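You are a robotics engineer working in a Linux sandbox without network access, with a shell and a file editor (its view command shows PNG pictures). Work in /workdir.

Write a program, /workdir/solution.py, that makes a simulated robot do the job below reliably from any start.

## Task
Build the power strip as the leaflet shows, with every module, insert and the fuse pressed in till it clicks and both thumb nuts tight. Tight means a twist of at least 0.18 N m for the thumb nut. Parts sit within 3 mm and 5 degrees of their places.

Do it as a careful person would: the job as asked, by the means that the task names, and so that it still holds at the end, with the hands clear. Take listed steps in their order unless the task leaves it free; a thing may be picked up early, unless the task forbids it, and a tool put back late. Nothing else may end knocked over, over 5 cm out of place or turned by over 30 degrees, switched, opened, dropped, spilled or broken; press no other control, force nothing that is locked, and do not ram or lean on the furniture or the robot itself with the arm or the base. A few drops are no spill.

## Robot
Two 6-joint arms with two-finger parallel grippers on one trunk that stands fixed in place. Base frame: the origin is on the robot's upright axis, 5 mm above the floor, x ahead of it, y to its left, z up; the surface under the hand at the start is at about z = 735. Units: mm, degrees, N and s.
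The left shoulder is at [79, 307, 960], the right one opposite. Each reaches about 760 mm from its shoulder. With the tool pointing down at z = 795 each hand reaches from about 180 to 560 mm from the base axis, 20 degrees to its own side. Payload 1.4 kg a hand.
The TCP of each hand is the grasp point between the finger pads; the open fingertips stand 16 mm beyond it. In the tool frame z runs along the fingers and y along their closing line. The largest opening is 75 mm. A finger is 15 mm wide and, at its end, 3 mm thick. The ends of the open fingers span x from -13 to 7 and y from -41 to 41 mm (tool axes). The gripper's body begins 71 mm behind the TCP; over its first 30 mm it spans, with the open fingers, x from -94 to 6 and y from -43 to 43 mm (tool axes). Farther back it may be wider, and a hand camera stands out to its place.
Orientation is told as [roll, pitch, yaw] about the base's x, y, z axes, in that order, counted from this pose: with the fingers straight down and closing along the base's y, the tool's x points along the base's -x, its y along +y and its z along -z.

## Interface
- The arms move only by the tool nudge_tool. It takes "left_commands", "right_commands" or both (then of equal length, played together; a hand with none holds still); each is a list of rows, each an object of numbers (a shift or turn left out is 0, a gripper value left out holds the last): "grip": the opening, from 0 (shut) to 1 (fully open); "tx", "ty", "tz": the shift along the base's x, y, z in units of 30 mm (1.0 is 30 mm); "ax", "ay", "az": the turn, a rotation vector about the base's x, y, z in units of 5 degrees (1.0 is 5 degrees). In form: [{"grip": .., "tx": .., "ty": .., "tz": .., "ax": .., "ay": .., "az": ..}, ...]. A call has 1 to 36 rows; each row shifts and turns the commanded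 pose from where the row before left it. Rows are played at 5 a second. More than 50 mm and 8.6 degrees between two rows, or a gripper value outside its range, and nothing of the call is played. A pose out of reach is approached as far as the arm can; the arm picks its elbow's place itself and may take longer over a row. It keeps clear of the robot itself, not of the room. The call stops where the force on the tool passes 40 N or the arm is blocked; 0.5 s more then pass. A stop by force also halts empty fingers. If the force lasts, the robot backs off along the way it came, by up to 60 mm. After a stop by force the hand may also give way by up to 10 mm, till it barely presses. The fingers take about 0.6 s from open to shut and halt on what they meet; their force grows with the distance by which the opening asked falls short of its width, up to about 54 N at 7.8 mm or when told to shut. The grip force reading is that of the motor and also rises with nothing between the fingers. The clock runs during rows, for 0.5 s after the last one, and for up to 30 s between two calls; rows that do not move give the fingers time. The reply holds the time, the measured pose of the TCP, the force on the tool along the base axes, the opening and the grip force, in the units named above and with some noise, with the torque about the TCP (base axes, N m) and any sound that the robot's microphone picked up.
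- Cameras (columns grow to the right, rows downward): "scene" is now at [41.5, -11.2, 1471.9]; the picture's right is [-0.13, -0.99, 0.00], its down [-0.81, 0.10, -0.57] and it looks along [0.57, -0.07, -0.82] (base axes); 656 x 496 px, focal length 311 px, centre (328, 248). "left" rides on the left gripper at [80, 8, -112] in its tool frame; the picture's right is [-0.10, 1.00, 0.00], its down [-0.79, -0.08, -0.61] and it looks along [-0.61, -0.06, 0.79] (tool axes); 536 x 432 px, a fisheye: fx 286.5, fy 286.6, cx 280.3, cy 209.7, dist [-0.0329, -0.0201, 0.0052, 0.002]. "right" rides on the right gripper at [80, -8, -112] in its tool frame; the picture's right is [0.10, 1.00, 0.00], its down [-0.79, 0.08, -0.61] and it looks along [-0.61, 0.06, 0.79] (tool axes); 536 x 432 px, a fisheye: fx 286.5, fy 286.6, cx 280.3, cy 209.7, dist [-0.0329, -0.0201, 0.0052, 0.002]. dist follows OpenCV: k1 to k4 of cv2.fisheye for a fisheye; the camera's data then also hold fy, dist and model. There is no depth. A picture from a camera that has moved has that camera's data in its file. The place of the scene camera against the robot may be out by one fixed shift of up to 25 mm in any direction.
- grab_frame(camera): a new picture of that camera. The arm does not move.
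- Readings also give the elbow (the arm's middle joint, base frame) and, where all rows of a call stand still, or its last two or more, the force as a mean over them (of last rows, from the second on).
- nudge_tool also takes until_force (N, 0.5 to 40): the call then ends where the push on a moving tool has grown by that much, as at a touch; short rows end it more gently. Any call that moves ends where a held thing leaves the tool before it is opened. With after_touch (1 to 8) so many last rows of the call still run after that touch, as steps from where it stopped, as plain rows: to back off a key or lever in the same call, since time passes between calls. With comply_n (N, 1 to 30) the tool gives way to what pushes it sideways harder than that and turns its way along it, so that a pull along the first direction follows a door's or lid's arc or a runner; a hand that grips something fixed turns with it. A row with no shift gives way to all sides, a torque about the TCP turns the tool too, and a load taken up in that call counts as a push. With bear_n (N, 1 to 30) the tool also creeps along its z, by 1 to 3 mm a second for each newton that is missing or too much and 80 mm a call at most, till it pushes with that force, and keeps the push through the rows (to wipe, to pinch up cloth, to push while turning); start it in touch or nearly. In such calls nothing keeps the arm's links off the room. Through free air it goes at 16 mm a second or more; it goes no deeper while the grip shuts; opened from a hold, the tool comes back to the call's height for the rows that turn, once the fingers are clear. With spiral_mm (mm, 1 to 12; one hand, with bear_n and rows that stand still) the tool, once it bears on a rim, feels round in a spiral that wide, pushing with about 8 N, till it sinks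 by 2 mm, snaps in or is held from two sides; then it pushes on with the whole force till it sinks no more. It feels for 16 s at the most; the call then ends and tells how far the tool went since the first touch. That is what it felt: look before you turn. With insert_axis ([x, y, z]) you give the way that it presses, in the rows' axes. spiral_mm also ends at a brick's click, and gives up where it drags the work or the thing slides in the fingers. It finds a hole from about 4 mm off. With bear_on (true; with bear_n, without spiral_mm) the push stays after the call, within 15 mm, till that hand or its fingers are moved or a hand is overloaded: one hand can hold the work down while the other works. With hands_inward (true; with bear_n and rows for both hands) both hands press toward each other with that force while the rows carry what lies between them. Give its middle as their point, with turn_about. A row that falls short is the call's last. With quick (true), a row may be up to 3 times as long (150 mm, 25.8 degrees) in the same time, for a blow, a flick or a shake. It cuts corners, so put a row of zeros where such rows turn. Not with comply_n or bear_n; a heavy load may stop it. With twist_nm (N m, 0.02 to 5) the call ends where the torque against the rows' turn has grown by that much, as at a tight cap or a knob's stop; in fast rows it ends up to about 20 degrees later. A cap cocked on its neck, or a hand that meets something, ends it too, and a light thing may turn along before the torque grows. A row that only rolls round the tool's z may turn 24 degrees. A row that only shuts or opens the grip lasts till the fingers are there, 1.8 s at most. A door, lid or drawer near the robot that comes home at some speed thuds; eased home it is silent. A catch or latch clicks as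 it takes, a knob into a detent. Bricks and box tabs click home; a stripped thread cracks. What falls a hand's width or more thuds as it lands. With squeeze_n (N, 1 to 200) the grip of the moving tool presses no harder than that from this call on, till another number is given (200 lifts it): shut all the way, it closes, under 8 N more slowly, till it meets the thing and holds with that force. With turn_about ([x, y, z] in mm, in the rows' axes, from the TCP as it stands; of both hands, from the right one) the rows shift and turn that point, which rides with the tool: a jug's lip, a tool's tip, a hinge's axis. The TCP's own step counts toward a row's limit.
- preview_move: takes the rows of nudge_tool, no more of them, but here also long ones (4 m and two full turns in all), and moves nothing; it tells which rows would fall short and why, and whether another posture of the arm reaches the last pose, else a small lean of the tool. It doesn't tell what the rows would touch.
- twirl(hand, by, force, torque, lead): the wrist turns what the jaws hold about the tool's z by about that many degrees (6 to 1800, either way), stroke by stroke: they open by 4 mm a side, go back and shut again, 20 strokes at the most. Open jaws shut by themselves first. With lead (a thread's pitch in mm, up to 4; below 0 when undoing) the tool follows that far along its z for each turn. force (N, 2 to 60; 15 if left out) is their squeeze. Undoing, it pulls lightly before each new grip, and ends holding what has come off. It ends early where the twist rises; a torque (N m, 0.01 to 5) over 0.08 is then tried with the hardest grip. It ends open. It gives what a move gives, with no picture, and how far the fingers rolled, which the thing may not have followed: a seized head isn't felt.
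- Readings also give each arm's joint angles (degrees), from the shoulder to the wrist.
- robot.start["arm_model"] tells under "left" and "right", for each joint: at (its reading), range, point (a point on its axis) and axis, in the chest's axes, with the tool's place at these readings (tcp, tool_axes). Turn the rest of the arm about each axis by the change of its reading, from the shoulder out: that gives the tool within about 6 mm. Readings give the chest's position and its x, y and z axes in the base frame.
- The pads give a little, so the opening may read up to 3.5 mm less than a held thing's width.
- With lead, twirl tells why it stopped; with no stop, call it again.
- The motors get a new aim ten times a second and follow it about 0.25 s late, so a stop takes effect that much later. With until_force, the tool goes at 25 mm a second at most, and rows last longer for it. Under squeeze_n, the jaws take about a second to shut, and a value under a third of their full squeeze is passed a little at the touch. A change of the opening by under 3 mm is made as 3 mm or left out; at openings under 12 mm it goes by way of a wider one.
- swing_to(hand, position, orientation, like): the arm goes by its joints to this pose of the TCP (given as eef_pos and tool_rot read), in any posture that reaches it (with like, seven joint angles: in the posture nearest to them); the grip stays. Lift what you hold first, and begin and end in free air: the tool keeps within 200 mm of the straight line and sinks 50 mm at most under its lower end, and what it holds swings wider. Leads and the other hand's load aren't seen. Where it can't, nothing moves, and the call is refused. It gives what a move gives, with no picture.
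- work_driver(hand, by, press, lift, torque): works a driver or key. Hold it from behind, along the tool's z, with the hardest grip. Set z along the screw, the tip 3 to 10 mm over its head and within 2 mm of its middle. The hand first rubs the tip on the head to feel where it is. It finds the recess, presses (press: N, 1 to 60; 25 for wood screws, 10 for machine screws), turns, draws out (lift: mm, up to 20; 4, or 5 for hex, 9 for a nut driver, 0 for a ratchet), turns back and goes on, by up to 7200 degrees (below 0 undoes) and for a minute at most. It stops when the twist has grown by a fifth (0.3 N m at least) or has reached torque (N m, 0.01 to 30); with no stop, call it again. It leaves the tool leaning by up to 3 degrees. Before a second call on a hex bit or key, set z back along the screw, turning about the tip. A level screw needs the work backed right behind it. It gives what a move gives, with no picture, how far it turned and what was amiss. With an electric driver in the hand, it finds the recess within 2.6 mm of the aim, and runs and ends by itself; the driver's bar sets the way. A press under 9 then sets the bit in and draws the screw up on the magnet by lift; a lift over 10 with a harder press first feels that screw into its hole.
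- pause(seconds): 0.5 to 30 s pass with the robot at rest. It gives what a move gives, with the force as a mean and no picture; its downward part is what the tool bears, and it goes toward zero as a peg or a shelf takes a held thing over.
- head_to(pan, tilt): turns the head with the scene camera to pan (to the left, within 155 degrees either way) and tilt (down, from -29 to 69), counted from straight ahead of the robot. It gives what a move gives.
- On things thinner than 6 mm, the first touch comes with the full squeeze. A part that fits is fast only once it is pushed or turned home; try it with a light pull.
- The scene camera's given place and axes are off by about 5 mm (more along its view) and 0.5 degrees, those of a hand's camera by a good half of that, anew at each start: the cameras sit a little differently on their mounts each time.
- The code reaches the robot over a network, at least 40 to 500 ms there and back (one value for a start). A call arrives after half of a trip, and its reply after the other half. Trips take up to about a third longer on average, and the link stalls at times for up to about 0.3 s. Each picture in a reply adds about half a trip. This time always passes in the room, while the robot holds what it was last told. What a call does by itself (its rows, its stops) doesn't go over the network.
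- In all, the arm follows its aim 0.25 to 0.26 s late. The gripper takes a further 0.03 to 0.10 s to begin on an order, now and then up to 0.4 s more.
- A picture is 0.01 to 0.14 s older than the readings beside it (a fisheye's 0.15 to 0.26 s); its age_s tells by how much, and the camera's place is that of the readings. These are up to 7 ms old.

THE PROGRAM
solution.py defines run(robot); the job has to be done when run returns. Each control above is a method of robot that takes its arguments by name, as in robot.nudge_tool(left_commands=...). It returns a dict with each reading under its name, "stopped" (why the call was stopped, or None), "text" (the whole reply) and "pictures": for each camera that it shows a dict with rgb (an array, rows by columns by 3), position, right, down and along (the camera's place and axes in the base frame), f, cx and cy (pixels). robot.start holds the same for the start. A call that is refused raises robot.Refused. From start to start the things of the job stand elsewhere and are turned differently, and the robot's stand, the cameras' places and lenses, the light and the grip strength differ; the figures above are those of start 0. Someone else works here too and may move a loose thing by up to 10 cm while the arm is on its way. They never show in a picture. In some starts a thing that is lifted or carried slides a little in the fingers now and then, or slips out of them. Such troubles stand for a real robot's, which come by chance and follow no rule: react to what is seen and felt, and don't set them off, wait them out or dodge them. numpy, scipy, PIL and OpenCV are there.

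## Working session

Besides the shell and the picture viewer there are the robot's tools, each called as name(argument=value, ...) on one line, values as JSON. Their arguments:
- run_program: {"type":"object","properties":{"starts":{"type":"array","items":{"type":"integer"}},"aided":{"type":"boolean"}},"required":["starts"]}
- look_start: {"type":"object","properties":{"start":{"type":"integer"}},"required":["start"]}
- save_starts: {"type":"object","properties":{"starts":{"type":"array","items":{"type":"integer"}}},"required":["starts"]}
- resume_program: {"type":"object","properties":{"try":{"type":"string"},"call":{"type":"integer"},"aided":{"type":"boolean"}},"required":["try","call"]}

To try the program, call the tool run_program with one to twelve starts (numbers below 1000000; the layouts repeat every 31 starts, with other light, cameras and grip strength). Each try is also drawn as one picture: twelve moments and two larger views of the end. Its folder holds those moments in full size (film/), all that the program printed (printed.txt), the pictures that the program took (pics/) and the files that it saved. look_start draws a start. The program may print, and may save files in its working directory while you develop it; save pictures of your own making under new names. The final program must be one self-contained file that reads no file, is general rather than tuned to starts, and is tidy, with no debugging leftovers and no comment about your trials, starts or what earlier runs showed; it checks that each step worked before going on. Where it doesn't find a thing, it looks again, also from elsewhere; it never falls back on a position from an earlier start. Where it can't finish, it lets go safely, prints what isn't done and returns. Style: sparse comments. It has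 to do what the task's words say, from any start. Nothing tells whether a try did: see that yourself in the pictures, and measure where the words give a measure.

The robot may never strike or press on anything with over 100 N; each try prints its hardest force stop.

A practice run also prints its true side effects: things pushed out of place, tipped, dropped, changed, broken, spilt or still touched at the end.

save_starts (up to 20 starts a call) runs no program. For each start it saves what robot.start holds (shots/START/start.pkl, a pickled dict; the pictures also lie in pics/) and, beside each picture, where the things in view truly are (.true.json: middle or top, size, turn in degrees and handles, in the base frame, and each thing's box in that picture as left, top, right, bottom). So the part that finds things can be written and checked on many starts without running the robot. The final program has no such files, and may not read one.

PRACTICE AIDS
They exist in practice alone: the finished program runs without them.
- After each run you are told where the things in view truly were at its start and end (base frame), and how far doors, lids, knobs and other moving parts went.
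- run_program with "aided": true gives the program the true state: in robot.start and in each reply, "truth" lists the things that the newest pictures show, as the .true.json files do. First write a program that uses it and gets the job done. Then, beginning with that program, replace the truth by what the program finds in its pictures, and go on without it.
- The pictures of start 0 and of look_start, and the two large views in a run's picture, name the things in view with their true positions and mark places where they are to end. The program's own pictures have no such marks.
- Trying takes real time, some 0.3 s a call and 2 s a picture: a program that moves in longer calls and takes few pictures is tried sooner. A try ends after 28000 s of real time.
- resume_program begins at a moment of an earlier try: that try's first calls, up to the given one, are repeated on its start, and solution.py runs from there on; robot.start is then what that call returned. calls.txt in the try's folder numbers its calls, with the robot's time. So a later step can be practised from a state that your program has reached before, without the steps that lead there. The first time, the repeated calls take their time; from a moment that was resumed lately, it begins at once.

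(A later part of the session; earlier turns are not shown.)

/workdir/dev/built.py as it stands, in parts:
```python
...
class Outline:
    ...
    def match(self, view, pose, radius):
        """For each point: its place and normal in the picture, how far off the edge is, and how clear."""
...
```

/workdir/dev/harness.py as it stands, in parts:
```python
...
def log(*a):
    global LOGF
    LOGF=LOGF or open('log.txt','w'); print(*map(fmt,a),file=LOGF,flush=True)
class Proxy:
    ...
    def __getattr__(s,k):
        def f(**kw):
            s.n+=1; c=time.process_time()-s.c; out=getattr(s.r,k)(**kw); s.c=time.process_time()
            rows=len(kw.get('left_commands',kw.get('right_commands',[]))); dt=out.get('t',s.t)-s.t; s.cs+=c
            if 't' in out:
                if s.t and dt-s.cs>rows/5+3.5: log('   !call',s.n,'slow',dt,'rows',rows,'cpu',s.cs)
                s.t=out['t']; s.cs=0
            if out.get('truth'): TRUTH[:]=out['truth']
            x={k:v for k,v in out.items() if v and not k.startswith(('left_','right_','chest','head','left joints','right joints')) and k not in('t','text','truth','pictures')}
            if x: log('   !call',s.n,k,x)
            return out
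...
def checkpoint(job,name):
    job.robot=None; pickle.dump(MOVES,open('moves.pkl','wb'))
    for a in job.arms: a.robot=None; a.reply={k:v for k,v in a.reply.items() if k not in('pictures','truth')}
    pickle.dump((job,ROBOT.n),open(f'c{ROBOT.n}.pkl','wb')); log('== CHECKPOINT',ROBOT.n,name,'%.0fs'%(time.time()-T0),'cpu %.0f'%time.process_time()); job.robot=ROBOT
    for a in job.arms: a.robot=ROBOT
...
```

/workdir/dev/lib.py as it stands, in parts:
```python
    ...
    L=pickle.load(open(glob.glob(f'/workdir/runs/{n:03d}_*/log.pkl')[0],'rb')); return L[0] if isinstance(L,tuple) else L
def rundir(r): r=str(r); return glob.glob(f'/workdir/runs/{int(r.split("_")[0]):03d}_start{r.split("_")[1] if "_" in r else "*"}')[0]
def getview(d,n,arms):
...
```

```bash
cd /workdir; sed -i "s/k not in('t','text','truth','pictures')/k not in('t','text','truth','pictures','stops so far') and not k.startswith('stopped in')/" dev/harness.py; cat > dev/lg.py <<'E'
# lg.py RUN[_S] [from [to]] : compact log (env V=1: with all views)
import sys,glob,re,os
r=sys.argv[1]; d=glob.glob(f'/workdir/runs/{int(r.split("_")[0]):03d}_start{r.split("_")[1] if "_" in r else "*"}')[0]
lo,hi=(list(map(int,sys.argv[2:4]))+[0,10**9][len(sys.argv[2:4]):]); n=0; out=''; V=os.environ.get('V')
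for l in open(d+'/log.txt'):
    l=l.strip(); m=re.match(r'(?:see |== CHECKPOINT |!call |TROUBLE )?(\d+) ',l); n=int(m[1]) if m else n
    if not lo<=n<=hi or re.match(r'[~^]+$',l) or re.search(r"\{'stops so far': '[^']*'\}",l): continue
    if l.startswith('see'):
        if 'fingers' in l: continue
        m=re.search(r'(\S+) (\d+) \[(.*)\]',l)
        if not V and 'BAD' not in l and float(m[1])>.74 and max(abs(float(x)) for x in m[3].split())<2.5: continue
        l=re.sub(r'see (\d+) (\w\w\w)[a-z ]*',r'@\1 \2 ',l); l=re.sub(r' \[(-?0\.[0-3] ?){3}\]','',l)
    l=re.sub(r'^\d+ settle \((\d)\) \[(\S+ \S+ \S+) .*',r's\1[\2]',l); l=re.sub(r'^(\d+) lower \(\d+\) ',r'\1L',l); l=re.sub(r'^\d+ press \(\d+\) (F\d+) ',r'\1',l)
    l=re.sub(r"!call \d+ nudge_tool \{'heard': '(\w+)'.*",r'*\1*',l); l=re.sub(r'^\d+ take \(\d+\) (gap \S+) inhand \[(\S+) \S+ (\S+) \S+ (\S+).*',r'\1 [\2 \3 \4]',l)
    if l.startswith('!call') and 'stopped' in l: continue
    l=re.sub(r'(; the commanded| \(the readings| cpu \d).*','',l).replace(' module','').replace('CHECKPOINT ','')
    l=l.replace('-0.0','0').replace(' 0.0',' 0').replace('[0.0','[0'); l=re.sub(r'(?<![\d])0\.','.',l); l=re.sub(r'(\d\d\d)\.\d',r'\1',l); l=re.sub(r'(\d)\.0\b',r'\1',l)
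    out+=('\n' if ' take ' in l and 'at [' in l or l.startswith(('==','File','Trace','TROUBLE')) else ' ')+l[:260]
print(out)
E
python3 dev/lg.py 35_5 123 999;  python3 dev/lg.py 35_9 113 999
```

```text
== 123 survey 304s
123 take fuse right at [478 -309 744] w 42.5 lean 36 -> 36 [509 109 749] final 7 @125 cha .72 46 [.3 1 -.1] @125 fus .25 39 BAD @125 fus .96 143 [3.3 .4 3.3] s2[.2 -.4 1.3] gap 41.7 [-1.1 .6 .1] @135 cha .66 474 s4[1.2 -.7 -3] 140L[-.1 .9 10.9] F10[-1.4 -.6 4.2] F12[-1.1 1 4.4] *snap* F16[.2 3 .9] 147 admit (1) [0 0 -.5 0 0 0] [-8.6 4.6 .9] 1
== 147 fuse 346s
147 take white left at [552 323 743] w 42.5 lean 12 -> 12 [496 66 749] final 5.8 @151 cha .69 322 @151 whi .33 43 BAD s1[0 1 .3] gap 41.5 [-.8 -.9 -.3] s3[.1 .3 -.8] 166L[-.3 -.3 20] F10[1 -.9 21] s4[.3 -.8 1.7] 173L[-.6 .6 20.3] F10[-2.9 0 21] s4[-1.2 .6 -3.9] 179L[-.1 1.2 20.3] F10[.9 .3 21.6] s4[.3 -1.4 1.8] 186L[-.2 .4 20.2] F10[-1.9 -.2 20.8] s4[-3 .8 -4] 192L[-.5 3.7 20.1] F10[-1 3.1 20.9] s4[-2.1 -1.5 -4.6] 204L[-1.7 0 10.1] F15[-1.9 .1 4.9] F12[-2.5 0 4.2] *snap* F16[-3.6 -.2 .8] 211 admit (1) [.3 0 .7 0 0 0] [-8.6 4.8 -.3] 0
== 211 white 465s
211 take red right at [550 -166 744] w 42.5 lean 18 -> 18 [483 22.5 749] final 6 @215 red .74 144 [.5 .2 .2] s3[3.5 .8 .4] gap 41.3 [2.2 -.8 0] s4[1.2 1.6 2.9] 233L[1.3 .3 20.4] F10[2 -.3 20.2] s2[.3 .3 .8] 237L[1.1 -.6 20.4] F10[3.5 -.1 20.7] s3[-.4 .3 .1] 242L[.9 -.3 20.1] F10[1.9 -1.2 20.4] s4[1.5 2.7 9.5] 248L[3.4 -.6 33.2] F10[3.6 -1.7 32.9] s4[-1.2 2.3 1] 256L[.7 .9 20] F10[1.7 -1.1 20.5] s4[.4 1.7 -.3] 267L[.8 -.8 20.1] F15[2.7 -1.7 20.3] s4[-.3 -2.3 -1.8] 273L[-.4 -.5 17.5] F15[-4.5 .4 8.6] F15[-4.2 -.3 9.1] s4[-.1 -.9 0] 281L[0 .1 6.3] *snap* F15[1.5 .3 .7] @286 cha .31 239 BAD 286 admit (1) [0 -.1 -.1 0 0 0] [-7.3 5.6 .4] 0
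== 286 red 612s
286 take white right at [385 -309 744] w 42.5 lean 12 -> 12 [470 -21 749] final 5.6 @288 whi .16 20 BAD @288 whi .20 24 BAD @288 whi .30 34 BAD @288 whi .16 20 BAD @288 whi .20 24 BAD @288 whi .30 34 BAD
TROUBLE 288 the white isn't where it should be 288 recover 295 seek white @297 cha .23 108 BAD @297 cha .91 433 [1.7 -3.3 -.9]
297 take white right at [385 -226 744] w 42.5 lean 24 -> 24 [471 -21 749] final 6 s0[-.9 .7 -.8] gap 41.3 [-1.4 -.9 -.3] s3[-.2 .2 -1.3] 314L[.3 -.2 11.1] F10[-.6 -.4 5.8] F10[-.5 .5 5.3] F12[.3 1.4 5.2] *snap* F16[-1.1 -.2 1.3] 322 admit (1) [0 -.3 -.2 .2 0 0] [-7.4 5.6 .5] 1
== 322 white 672s
322 take charger left at [471 305 744] w 42.5 lean 24 -> 24 [458 -64.1 749] final 6.8 s3[-1.6 -.9 -.4] gap 41.3 [-1.2 0 0] @336 cha .93 539 [-5.5 -.2 -3.7] @338 cha .93 501 [2.5 .4 1.1] s4[-.4 .9 -4.7] 344L[.1 .9 24.6] F10[-.9 -.9 21.4] F10[.1 -1 21.2] s4[-.8 .5 -3.3] 351L[.3 -1.1 21.3] F10[.9 -.6 21.5] s4[2 .4 -3.4] 357L[-.2 .9 21] F10[.6 .7 21.1] s2[.1 .2 -.5] 361L[0 .3 21.5] F10[-.3 1.2 21.5] s4[-.6 .7 2.6] 368L[.6 -.2 21.3] F10[-1.1 .8 21.5] s4[-.5 -.4 -2.6] 377L[2.2 2.6 34] F15[-.8 -4.2 21.2] F15[-.6 -3 21.9] s4[.1 1.4 -1] 384L[.3 0 21] F15[-1.6 .7 21.2] s4[1.3 -.7 4.2] 392L[-.2 .3 12.2] F15[1.2 -.6 6.1] *snap* F15[.3 -.5 1.4] 398 admit (1) [.1 -.1 .4 .1 .1 0] [-7.6 5.2 .9] 1
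== 398 charger 858s
398 take data left at [512 429 743] w 42.5 lean 6 -> 6 [540 240 743] stage 12.9 s3[-.3 0 .8] gap 41.7 [-1.1 -.6 -.1] s1[-2.3 -.3 -2.2]
416 take data left at [537 240 743] w 42.5 lean 30 -> 30 [444 -107 748] final 7.4 s1[.3 .9 1.3] gap 41.7 [-.1 -.5 .2] @426 cha .97 537 [-4.5 0 -3.2] @426 dat .52 59 BAD s4[1.9 1.3 3.1] 435L[.3 3 22.8] F10[-2.5 4.1 21.4] s4[-1.6 .3 -2.8] 443L[1.1 .4 10.6] F10[3.9 -2.3 4.5] *snap* F12[1.1 -.1 .7] 449 admit (1) [-.1 0 1.1 0 0 0] [-6.3 5.9 .5] 0
== 449 data 1003s END 451 1008s undone []

== 113 survey 285s
113 take fuse right at [563 -104 729] w 42 lean 36 -> 36 [453 143 734] final 8.1 s3[1.4 -1.3 .1] gap 41.2 [-.3 -1.3 .1] @124 cha .31 189 BAD s4[-.3 -2.7 -2.3] 131L[1.5 .3 11.4] F10[2.9 2.7 9] s4[2.7 2.7 .9] 137L[-2.4 3 12.6] F10[-3.8 3.2 13.2] s3[-.2 0 .6] 143L[-1.4 0 8.3] F10[-.8 2.5 8.2] s4[-3 -1.9 1] 149L[1.6 -3.2 12.2] F10[2.5 -.5 12.5] s4[-1.4 -2 .7] 156L[.5 -.6 7.4] F10[.6 1.9 4.3] *snap* F12[-1.4 -.4 .6] 162 admit (1) [-.1 .1 0 -.1 -.1 0] [1.1 2.2 3.8] 1
== 162 fuse 383s
162 take white left at [334 424 728] w 42 lean 0 -> 0 [456 99.1 734] final 5.4 @166 whi .92 129 [-2.5 .9 .7] s2[.4 -.2 -1.3] gap 41.1 [-.4 -1.5 -.2]
TROUBLE 174 the left arm stopped short: stopped in row 12 (left hand): the held thing left the tool 174 recover
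181 take white right at [499 -354 728] w 41.9 lean 24 -> 24 [456 99 734] final 6.9 s3[-1.5 -2.8 -1.2] gap 40.9 [1.2 -2.9 -.4] @193 cha .96 738 [-4.7 .6 -1.2] @193 whi .69 97 [0 .9 .1] @195 whi .61 82 BAD s4[1.9 .5 4.8] 203L[-.2 -1.3 11.7] F10[-3.7 0 13] s4[.1 3.2 2.9] 209L[-2 1 18.8] F10[-2.3 5.1 20.2] s4[-.9 -1.9 .1] 215L[-.5 1.1 21.6] F10[5.3 -5.2 6.4] F10[5.8 -4.4 6.7] s4[5.9 6.6 22] 222L[-6 5.9 31.3] F10[-6.6 8.8 32.8] s4[-2.5 -.1 -5.4] 230L[-1.9 -1.1 18.3] F10[-5.7 -.5 19.7] s4[1.3 -2.4 .9] 242L[.3 1.6 11.8] F15[-1.7 3.1 12.1] s4[.1 -1.6 -.3] 248L[1.5 -.2 11.4] F15[-2.6 -.6 11.8] s4[2.1 4.7 16.3] 254L[-5.3 2.1 31.2] F15[-8.1 3.1 31.5] s4[-2.3 .1 -4.2] 260L[.7 -1.4 26.8] F15[7.4 -5.7 11.1] F15[6.6 -5.4 11.2] s4[2.2 -.7 1.4] 267L[.9 .9 11.6] F15[-1.1 2.5 11.5] @271 whi .72 100 s4[2.5 .7 4.6] 279L[-.8 1.9 18.1] F19[-4.6 -1 17.2] s2[0 -.2 .6] 284L[1.9 .1 11.6] F19[.7 -.5 9.8] s4[-2.3 -2.3 -4] 290L[1.2 -2.4 8.4] *snap* F19[-1.8 -2.1 -.6] 295 admit (1) [-.1 0 .2 0 0 0] [-.2 2.8 3.6] 0
== 295 white 625s
295 take red right at [587 -209 728] w 47.8 lean 24 -> 24 [350 170 728] stage 19.1 @298 red .69 144 [-.8 .6 1.7] s0[.1 .9 -1] gap 43.3 [-1.2 -1.7 -.3] @304 red .55 89 BAD @304 red .55 89 BAD @304 red .64 98 BAD s2[-.8 .6 -1.7] @312 red .29 61 BAD
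312 take red left at [349 168 728] w 41.9 lean 6 -> 6 [459 54.5 734] final 5.4 @316 red 01 1 BAD @316 red 01 1 BAD @316 red .20 27 BAD @316 red 01 1 BAD @316 red 01 1 BAD @316 red .20 27 BAD
TROUBLE 316 the red isn't where it should be 316 recover 323 seek red
325 take red left at [368 251 729] w 41.9 lean -6 -> -6 [459 54.5 734] final 5.7 @327 cha .43 95 BAD s3[1.9 1.2 .5] gap 41 [.5 .7 .2] s4[-2.3 -.6 -.8] 347L[.8 .1 8.5] F10[1.5 -.8 7.6] s4[3.5 .7 3.3] 353L[0 3.3 13.3] F10[-.9 3 12.7] s4[-.3 -1.3 -3.6] 359L[.2 .1 10.8] F10[-1.6 .6 5.4] F12[.1 -1 3.5] *snap* F16[-1.9 .3 -.2] 366 admit (1) [-.1 0 -.1 0 0 0] [1.1 2.2 3] 1
== 366 red 786s
366 take white left at [393 357 728] w 41.9 lean 12 -> 12 [462 11.1 734] final 5.6 @368 cha .65 109 BAD @368 cha .62 106 BAD @368 cha .60 106 BAD s1[-.4 .7 -.3] gap 41 [.1 -.4 .1] s4[1.7 0 3.2] 385L[1.5 -.6 10.1] F10[1.3 .6 3.3] F12[1.6 .9 1.6] *snap* F16[2.2 .6 -1.7] 392 admit (1) [-.2 -.2 1.6 .1 0 0] [2.3 2.9 1] 1
== 392 white 849s
392 take charger left at [264 287 729] w 41.9 lean 0 -> 0 [340 350 729] stage 10.9 s0[-1.2 -1 -.3] gap 40.8 [-.7 -.8 .1] s0[-.9 .8 -.6]
406 take charger left at [336 349 729] w 41.9 lean 18 -> 18 [465 -33.6 734] final 5.8 s1[1.1 .2 .8] gap 40.9 [.7 -.2 .2] s4[-.3 -1.3 .9] 425L[-2 .3 9.2] F10[-3.2 .8 4.3] F12[-1.7 -1.2 2.6] *snap* F16[-3.9 1.6 -.7] @432 cha .73 507 432 admit (1) [-.1 -.2 .6 .1 0 0] [1.2 2.9 2.1] 1
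== 432 charger 934s
432 take data right at [542 92.2 728] w 41.9 lean 36 -> 36 [469 -78.4 734] final 8.1 s3[1.8 .1 1.6] gap 41.2 [1.1 -1.3 .1] s3[.1 .2 .6] 454L[-.1 0 10.6] F10[-1.2 1.1 5.4] F12[-2 -.4 1.9] *snap* F16[-1.8 1.3 .5] 461 admit (1) [0 0 0 0 0 .1] [1.9 3.2 2.2] 0
== 461 data 1003s END 463 1007s undone []
```

```bash
cd /workdir && grep -l -e spiral -e bear_n runs/*/calls.txt | head; head -c 600 runs/035_start9/calls.txt; cat dev/mv.py; python3 dev/mv.py 35_9 195 222 | cut -c1-200
```

```text
1 4.1 s nudge_tool
2 5.0 s swing_to
3 8.7 s nudge_tool
4 9.6 s swing_to
5 10.9 s head_to
6 11.1 s grab_frame
7 20.8 s nudge_tool
8 23.5 s nudge_tool
9 23.7 s grab_frame
10 33.3 s nudge_tool
11 36.4 s nudge_tool
12 36.6 s grab_frame
13 41.2 s nudge_tool
14 41.4 s grab_frame
15 46.9 s nudge_tool
16 47.1 s grab_frame
17 55.3 s nudge_tool
18 58.8 s nudge_tool
19 59.0 s grab_frame
20 62.2 s nudge_tool
21 62.5 s grab_frame
22 67.6 s nudge_tool
23 67.8 s grab_frame
24 71.4 s nudge_tool
25 72.3 s swing_to
26 80.3 s nudge_tool
27 82.6 s nudge_tool
28 82.8 s grab_frame
29 90.1 s nudge_tool
30 90.3 s graimport sys; sys.path.insert(0,'/workdir/dev')
from lib import *
M=pickle.load(open(rundir(sys.argv[1])+'/moves.pkl','rb'))
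for n,side,fn,q0,q,aim,F,T,gap in M:
    if int(sys.argv[2])<=n<=int(sys.argv[3]): print(n,fn[:6],np.round(q,1),'lag',np.round(aim-q,2),np.round(F).astype(int),*([T,gap] if len(sys.argv)>4 else []))
196 settle [ 43.3  74.3  25.   63.6 -18.7 -48.4] lag [ 0.23 -2.45  3.27 -2.25  0.29  0.55] [ 1 -1 -1]
197 settle [ 43.4  72.   30.4  60.4 -18.8 -48.2] lag [ 0.19 -1.29  0.08 -0.61  0.28  0.49] [ 3  2 -1]
198 settle [ 43.5  72.9  28.1  61.5 -18.8 -48.1] lag [ 0.14 -1.85  1.44 -1.2   0.24  0.4 ] [5 4 0]
199 settle [ 43.3  72.5  27.7  61.7 -18.8 -48.2] lag [ 0.26 -1.39  1.69 -1.33  0.25  0.38] [3 2 1]
200 sink [ 43.4  72.5  30.2  59.6 -18.9 -48.1] lag [ 0.2  -1.62  1.47 -1.22  0.39  0.36] [ 2  2 -1]
201 sink [ 43.4  72.6  31.8  57.9 -18.9 -48.1] lag [ 0.2  -1.8   1.71 -1.4   0.35  0.3 ] [ 2  2 -1]
202 sink [ 43.5  72.7  33.8  55.9 -18.8 -48. ] lag [ 0.11 -1.77  1.33 -1.09  0.25  0.23] [3 3 0]
203 sink [ 43.5  72.4  34.6  55.3 -18.8 -48.1] lag [ 0.11 -1.18  1.83 -2.06  0.29  0.28] [3 3 2]
204 bear [ 43.6  74.   32.1  57.1 -18.2 -48.4] lag [-0.27  4.79  3.79  2.51  1.62  0.08] [ 0  1 12]
205 settle [ 43.6  73.1  34.4  55.7 -19.1 -48.2] lag [ 0.04  0.51 -0.43  0.1   0.52  0.38] [2 2 3]
206 settle [ 43.4  74.2  31.   57.7 -18.8 -48.3] lag [ 0.12 -0.58  2.27 -1.36  0.31  0.47] [2 0 0]
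207 settle [ 43.4  72.7  34.2  56.1 -18.9 -48.3] lag [ 0.15  0.57 -0.45 -0.03  0.4   0.48] [-4 -3  1]
208 settle [ 43.6  72.8  32.3  56.9 -18.6 -48.1] lag [-0.02  0.56  0.76 -0.4   0.16  0.29] [-1 -3  4]
209 sink [ 43.5  72.6  32.9  56.5 -18.7 -48.1] lag [ 0.05  1.11  1.35 -1.5   0.26  0.34] [-1 -1  6]
210 bear [ 43.2  74.   30.7  57.9 -18.7 -48.3] lag [ 0.1   4.65  3.95  3.05  2.1  -0.05] [ 3  2 13]
211 settle [ 43.1  73.6  31.2  58.6 -18.9 -48.2] lag [ 0.33 -0.23  0.55 -0.6   0.32  0.38] [-4 -4  0]
212 settle [ 43.1  74.   30.   59.  -18.9 -48.6] lag [ 0.46 -0.85  1.67 -1.01  0.4   0.79] [1 2 0]
213 settle [ 43.4  73.7  29.8  59.5 -18.7 -48.4] lag [ 0.34 -0.95  2.28 -1.61  0.23  0.7 ] [-3 -2  0]
214 settle [ 43.4  71.9  33.1  57.6 -18.7 -48.1] lag [ 0.32  0.59 -0.66 -0.07  0.19  0.44] [-1 -2 -2]
215 sink [ 43.4  72.2  33.   56.8 -18.8 -48.1] lag [ 0.3   0.46  0.91 -0.92  0.24  0.5 ] [0 0 0]
216 bear [ 43.3  74.5  31.9  58.8 -18.2 -48.6] lag [-0.04  4.02  2.26  2.81  1.58  0.29] [-4 -3 10]
217 bear [ 43.3  74.8  31.7  58.7 -18.1 -48.6] lag [ 0.    4.28  4.95 -0.11  1.52  0.3 ] [-4 -2 13]
218 settle [ 43.5  72.4  34.6  55.6 -18.9 -48.2] lag [ 0.23  0.68 -0.38 -0.49  0.32  0.47] [3 1 1]
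219 settle [ 43.5  72.4  33.4  56.1 -18.7 -48.3] lag [ 0.26  1.06  0.46 -0.9   0.18  0.58] [4 0 6]
220 settle [ 43.3  71.7  32.1  56.9 -19.2 -48.3] lag [ 0.36  2.    1.75 -1.81  0.61  0.59] [3 0 9]
221 settle [ 43.3  71.5  32.8  56.  -19.2 -48. ] lag [ 0.43  2.82  1.52 -1.33  0.8   0.31] [ 3  1 10]
222 sink [ 43.3  71.7  32.6  56.2 -19.3 -48. ] lag [ 0.43  3.08  2.66 -2.8   0.87  0.34] [ 1 -1 11]
```

```bash
cd /workdir && wc src/*.py && ls dev && ls runs 2>/dev/null | tail -20; ls
```

```text
    86    338   2337 src/a_geom.py
   142    959   7102 src/b_shapes.py
    97    719   4870 src/c_parts.py
   233   1559  12091 src/d_vision.py
   143    924   6858 src/e_arm.py
   233   1477  11670 src/f_belief.py
   157   1243   9477 src/g_find.py
   184   1592  11339 src/h_plan.py
   128    885   7074 src/i_rig.py
   158    936   8564 src/j_scout.py
   382   2167  18642 src/k_job.py
  1943  12799 100024 total
__pycache__
build.sh
built.py
e5.py
ed.py
ekf3.py
go.sh
harness.py
idn.py
lg.py
lib.py
mont.py
mv.py
nls.py
nls2.py
obs2.pkl
obs2b.pkl
obs5.pkl
pfit.py
pl1.py
pl2.py
px.py
sh.py
shp.py
sv.py
sv1.py
truth.py
021_start2
022_start2
022_start5
023_start2
024_start2
025_start2
026_start2
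027_start2
028_start2
029_start2
030_start2
031_start2
032_start2
033_start2
034_start4
034_start9
035_start0
035_start4
035_start5
035_start9
dev
pics
runs
shots
solution.py
src
start0
```

```bash
cd /workdir && cat src/e_arm.py src/i_rig.py
```

```text
# ---------------------------------------------------------------- arms

LINKS = [((0, 0, 0), 2), ((20, 0, 0), 1), ((0, 0, 264), 1), ((-60, 0, 245), 1), ((0, 0, 74), 0), ((0, 0, 0), 2)]
TCP = np.array([44, 0, 166.4])
LOWEST, HIGHEST = np.array([-125, -75, 22, -88, -87, -117]), np.array([125, 110, 174, 88, 87, 117])
SPRING = np.radians([80, 80, 80, 10, 10, 10])   # N m per degree between a joint and its aim
MASSES = [(1.5, (0, 0, 130)), (1.0, (-50, 0, 120)), (0.45, (0, 0, 55)), (0.35, (0, 0, 5)), (0.6, (5, 0, 70))]
DOWN = np.diag([-1.0, 1, -1, 1])
OPEN = 75.0


def shoulder(side):
    return np.array([60.0, 300 * side, 960])


def frames(side, q):
    """The frames of the base, the six links and the tool."""
    chain = [shift(shoulder(side))]
    for (link, axis), a in zip(LINKS, np.transpose(q)):
        chain.append(chain[-1] @ shift(link) @ turn(axis, a))
    return chain + [chain[-1] @ shift(TCP)]


def room_of(q):
    """By how many degrees joint angles keep off the joints' ends."""
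    return np.minimum(q - LOWEST, HIGHEST - q).min(-1)


def inverse(side, T):
    """Joint angles for one tool pose or many."""
    R = T[..., :3, :3]
    w = T[..., :3, 3] - R @ TCP - shoulder(side)
    swing = np.arctan2(w[..., 1], w[..., 0])
    c, s = np.cos(swing)[..., None], np.sin(swing)[..., None]
    out, left = c * R[..., 0, :] + s * R[..., 1, :], c * R[..., 1, :] - s * R[..., 0, :]
    pitch = np.arctan2(out[..., 2], R[..., 2, 2]) % (2 * np.pi)
    r, z = np.hypot(w[..., 0], w[..., 1]) - 20 - 74 * np.sin(pitch), w[..., 2] - 74 * np.cos(pitch)
    upper, fore = 264, np.hypot(60, 245)
    cosine = (r * r + z * z - upper ** 2 - fore ** 2) / (2 * upper * fore)
    bend = np.arccos(np.clip(cosine, -1, 1))
    lift = np.arctan2(r, z) - np.arctan2(fore * np.sin(bend), upper + fore * np.cos(bend))
    elbow = bend + np.arctan2(60, 245)
    return np.degrees(np.stack([swing, lift, elbow, pitch - lift - elbow, np.arcsin(np.clip(-left[..., 2], -1, 1)),
                                np.arctan2(left[..., 0], left[..., 1])], -1))


def jacobian(side, q, point):
    """The step of a point, given in the tool frame, for one degree of each joint."""
    chain = frames(side, q)
    point = chain[-1][..., :3, :] @ np.r_[point, 1]
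    columns = [(np.radians(np.cross(frame[..., :3, axis], point - frame[..., :3, 3])), frame[..., :3, axis])
               for frame, (_, axis) in zip(chain[1:], LINKS)]
    return np.stack([np.concatenate(column, -1) for column in columns], -1)


def strain(side, q, point, force, torque=(0, 0, 0)):
    """How far the joints' aims have to lie beyond q to exert a force and a torque at a point of the tool."""
    return np.r_[np.degrees(force) / 1000, torque] @ jacobian(side, q, point) / SPRING


def weight(side, q):
    """The torque of gravity on each joint."""
    chain = frames(side, q)[1:]
    spots = [(mass, frame[..., :3, :] @ np.r_[spot, 1]) for (mass, spot), frame in zip(MASSES, chain[1:])]
    levers = [sum(mass * (spot - frame[..., :3, 3]) for mass, spot in spots[max(i - 1, 0):]) for i, frame in enumerate(chain)]
    return np.stack([np.cross(lever, frame[..., :3, axis])[..., 2] for lever, frame, (_, axis) in zip(levers, chain, LINKS)], -1) / 102


def drag(side, q):
    """The degrees by which friction keeps each joint behind its aim."""
    return np.array([0.27, 0.2, 0.2, 0.37, 0.42, 0.43]) + np.repeat([0.075, 0.3], 3) * np.abs(weight(side, q))


def line(A, B, stride):
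    """Poses from A (left out) to B, about so many millimetres apart."""
    step = offset(A, B)
    n = int(np.ceil(max(norm(step[:3]), 4 * norm(step[3:]), 1e-3) / stride))
    return [moved(A, step * (i + 1) / n) for i in range(n)]


class Trouble(Exception):
    """Something has failed that another attempt may put right."""


class Arm:
    """Moves one arm in terms of its own readings, making up for the friction in its joints."""

    def __init__(self, robot, name):
        self.robot, self.name, self.side = robot, name, 1 if name == "left" else -1
        self.clicked = False
        self.read(robot.start)
        self.aim = self.q

    def read(self, reply):
        pose = shift(reply[self.name + "_eef_pos"])
        pose[:3, :3] = Rotation.from_euler("xyz", reply[self.name + "_tool_rot"], degrees=True).as_matrix()
        self.reply, self.pose = reply, pose @ DOWN
        self.q, self.gap = inverse(self.side, self.pose), reply[self.name + "_finger_gap"]
        self.twist = reply[self.name + "_ft_torque"][2]
        self.clicked |= any(sound in str(reply.get("heard")) for sound in ("snap", "click"))

    def play(self, aims=(), gap=None, rest=0, **options):
        """Sends the joints' aims, one to a row."""
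        rows = []
        for aim in np.clip(np.reshape(aims, (-1, 6)), LOWEST, HIGHEST):
            for n in itertools.count(1):
                poses = frames(self.side, np.linspace(self.aim, aim, n + 1))[-1]
                poses[:, :3, 3] = poses[:, :3, 3].round(1)   # the robot takes shifts in tenths of a millimetre
                steps = np.array([offset(a, b) for a, b in zip(poses, poses[1:])])
                if norm(steps[:, :3], axis=1).max() < 48 and norm(steps[:, 3:], axis=1).max() < 8.4:
                    break
            rows += [dict(zip(("tx", "ty", "tz", "ax", "ay", "az"), map(float, step / [30, 30, 30, 5, 5, 5])))
                     for step in steps]
            self.aim = aim
        rows += [{} for _ in range(rest)]
        if gap is not None:
            rows[0]["grip"] = float(np.clip(gap / OPEN, 0, 1))
        for first in range(0, len(rows), 36):
            self.read(self.robot.nudge_tool(**{self.name + "_commands": rows[first:first + 36]}, **options))
            complaint = self.reply["stopped"] or [self.reply[key] for key in self.reply if "out of reach" in key]
            if complaint:
                self.reset_aim()
                raise Trouble(f"the {self.name} arm stopped short: {complaint}")

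    def reset_aim(self):
        """After a stop the robot's aim is unknown; a swing to where the hand is makes it known again."""
        pose = {"position": self.reply[self.name + "_eef_pos"], "orientation": self.reply[self.name + "_tool_rot"]}
        self.aim = self.q
        with contextlib.suppress(self.robot.Refused):
            self.read(self.robot.swing_to(hand=self.name, **pose))

    def follow(self, path, **options):
        """Goes along joint angles, of which the first are the present ones, with each aim ahead by its joint's drag."""
        self.play(path[1:] + drag(self.side, path[1:]) * np.tanh(25 * len(path) * np.diff(path, axis=0)), **options)

    def sink(self, depth):
        aim = frames(self.side, self.aim)[-1]
        self.play([inverse(self.side, pose) for pose in line(aim, raised(aim, -depth), 3)])

    def relax(self):
        self.play(np.linspace(self.aim, self.q, 4)[1:])


# ---------------------------------------------------------------- moving and looking

RUN_UP = np.array([0.3, 0.5, 0.6, 0.7, 0.45, 0.45])    # degrees that each joint has to slide to arrive exactly


class Rig:
    """Moves the hands and what they hold to true poses, and keeps the belief up to date."""

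    def __init__(self, robot):
        self.robot, self.arms = robot, [Arm(robot, name) for name in ("left", "right")]
        self.belief, self.channel = Belief(robot.start, self.arms), Part("channel")
        self.ground, self.parked = np.full(GRID.shape[:2], Relief.CLUTTER, np.float32), set()
        self.traces = {}    # where a lost part of each kind was last
        self.banned = []    # the grasps already tried in this step

    def tool(self, arm):
        return self.belief.tool(arm)[0]

    def load(self, arm):
        return next((part for part in self.belief.parts if part.carrier is arm), None)

    def relief(self, *without):
        lumps = []
        for part in self.belief.parts:
            body = self.belief.body(part)
            if part.kind == "leaflet":
                lumps += [apply(body.pose, [(x, y + up, z) for x in (-215, 215) for up, z in ((0, 5), (40, -40))])
                          for y in range(0, 320, 15)]
            elif part not in without and part.carrier not in self.arms:
                lumps += [apply(body.pose, solid.corners * body.scale) for solid in body.solids]
        return Relief(self.belief.table, self.ground, lumps)

    def bulk(self, arm, gap=OPEN):
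        """Points on a hand and its load, in the tool frame."""
        points, load = HAND[:, :3] + np.outer(HAND[:, 3], [0, gap / 2, 0]), self.load(arm)
        if load:
            lattice = [np.linspace(lo, hi, 2 + int((hi - lo) / 25)) for lo, hi in zip(*self.belief.body(load).bounds())]
            points = np.r_[points, apply(load.local, list(itertools.product(*lattice)))]
        return points

    def park(self, arm):
        if arm not in self.parked:
            self.cross(arm, inverse(arm.side, shift(250, 480 * arm.side, 980) @ turn(2, 40 * arm.side) @ DOWN))
            arm.reset_aim()
            self.parked.add(arm)

    def travel(self, arm, tool, **options):
        self.park(self.arms[arm is self.arms[0]])
        self.parked.discard(arm)
        self.cross(arm, self.belief.joints(arm, tool), **options)

    def cross(self, arm, goal, **options):
        """Takes the joints to a goal in three legs: up, across and down, as high as it takes to clear everything."""
        relief, bulk = self.relief(), self.bulk(arm, max(arm.gap, options.get("gap", 0)))

        def stations(q):
            rises = [inverse(arm.side, raised(frames(arm.side, q)[-1], height)) for height in (0, 30, 60, 100, 150)]
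            lifts = [q + lift * np.array([0, -1, fold, 0, 0, 0]) for lift in (8, 16, 26, 40) for fold in (0, 0.6)]
            return np.clip(rises + lifts, LOWEST, HIGHEST)

        def rows(a, b):
            return np.abs((b - a) / [5, 5, 5, 7, 7, 7]).max()

        def danger(a, b, wanted):
            path = np.linspace(a, b, 2 + int(2 * rows(a, b)))
            tools = frames(arm.side, path + self.belief.error(arm, path)[0])[-1]
            lack = np.clip(wanted - relief.clearance(tools, bulk), 0, wanted + 25) / 10
            return (lack ** 3).mean() * rows(a, b)

        start, goal = arm.q, np.clip(goal, LOWEST, HIGHEST)
        ups, downs = ([(rows(end, q) + danger(end, q, 0), q) for q in stations(end)] for end in (start, goal))
        best = np.inf, None
        for cost, a, b in sorted(((up + down + rows(a, b), a, b) for up, a in ups for down, b in downs), key=lambda way: way[0]):
            if cost < best[0]:
                best = min(best, (cost + danger(a, b, 20), (start, a, b, goal)), key=lambda way: way[0])
        legs = [np.linspace(a, b, 1 + int(rows(a, b) + 0.99))[:-1] for a, b in zip(best[1], best[1][1:])]
        arm.follow(np.concatenate([[start], np.concatenate(legs)[1:], [goal]]), **options)

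    def glide(self, arm, tool, stride=8, **options):
        """Goes straight to a true tool pose."""
        here = self.tool(arm)
        arm.follow(np.array([self.belief.joints(arm, pose) for pose in (here, *line(here, tool, stride))]), **options)

    def settle(self, arm, tool, tolerances, frame=np.eye(4), tries=5, bias=0):
        """Comes down onto a pose with a short run-up, again till a frame on the tool is within these tolerances.

        Gives the bias of the aims that it has learnt."""
        goal = self.belief.joints(arm, tool)
        down = goal - self.belief.joints(arm, raised(tool, 3))
        run, lag = down + np.copysign(RUN_UP, down), np.copysign(drag(arm.side, goal), down)
        for n in range(tries):
            if (np.abs(offset(self.tool(arm) @ frame, tool @ frame)) < tolerances).all():
                break
            arm.play(goal + bias + [-run - lag, -run - lag, lag - run, lag - run / 2, lag])
            bias = bias + (goal - self.belief.joints(arm, self.tool(arm))) * (0.35 if np.any(bias) else 0.8)
        return bias

    def bear(self, arm, tool, point, force, torque=0.0, rows=2, **options):
        """Holds a true tool pose while it pushes at a point of the tool, and twists about the vertical."""
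        ahead = strain(arm.side, inverse(arm.side, tool), point, force, torque * UP)
        ahead += np.clip(3 * ahead, *np.outer([-1, 1], drag(arm.side, arm.q)))
        arm.play(np.linspace(arm.aim, self.belief.joints(arm, tool, ahead) + ahead, rows + 1)[1:], **options)

    def picture(self, arm=None):
        camera = arm.name if arm else "scene"
        view = View(self.robot.grab_frame(camera=camera)["pictures"][camera], arm)
        if arm:
            self.belief.age(arm)
        return view

    def viewpoint(self, arm, points, distance, tried=(), directions=(-UP,)):
        """A tool pose that views some points along one of these directions, unlike those already tried; and its cost."""
        tools = np.array([turn(2, yaw) @ turn(1, tilt) @ turn(0, roll) @ DOWN for yaw in range(-180, 180, 15)
                          for tilt in range(-60, 41, 10) for roll in (-20, 0, 20)])
        eye, sight = self.belief.mounts[arm][:3, 3], unit([-0.3, 0, 1])
        middle = np.mean(points, axis=0)
        tools = shift(middle) @ tools @ shift(-eye - distance * sight)
        q, rays = inverse(arm.side, tools), (points - middle) @ tools[:, :3, :3] + distance * sight
        hidden = (np.abs(rays[..., :2] / rays[..., 2:] + [0.28, 0]) > [0.3, 0.75]).any(-1).mean(1)
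        cost = 8 * (1 - (tools[:, :3, :3] @ sight @ np.transpose(directions)).max(1)) + 3 * hidden
        cost += (np.abs(q - arm.q).max(1) + np.abs(q[:, 4:]).sum(1)) / 300
        cost += pinch(np.minimum(room_of(q), room_of(self.belief.readings(arm, q))), 1, 6)
        cost += pinch(q[:, 2], 0, 90) + pinch(self.relief().clearance(tools, self.bulk(arm)), 5, 30)
        for other in tried:
            cost += 2 * np.exp(np.einsum("iab,ab->i", tools[:, :3, :3], other[:3, :3]) - 3) ** 3
        return tools[cost.argmin()], cost.min()
```

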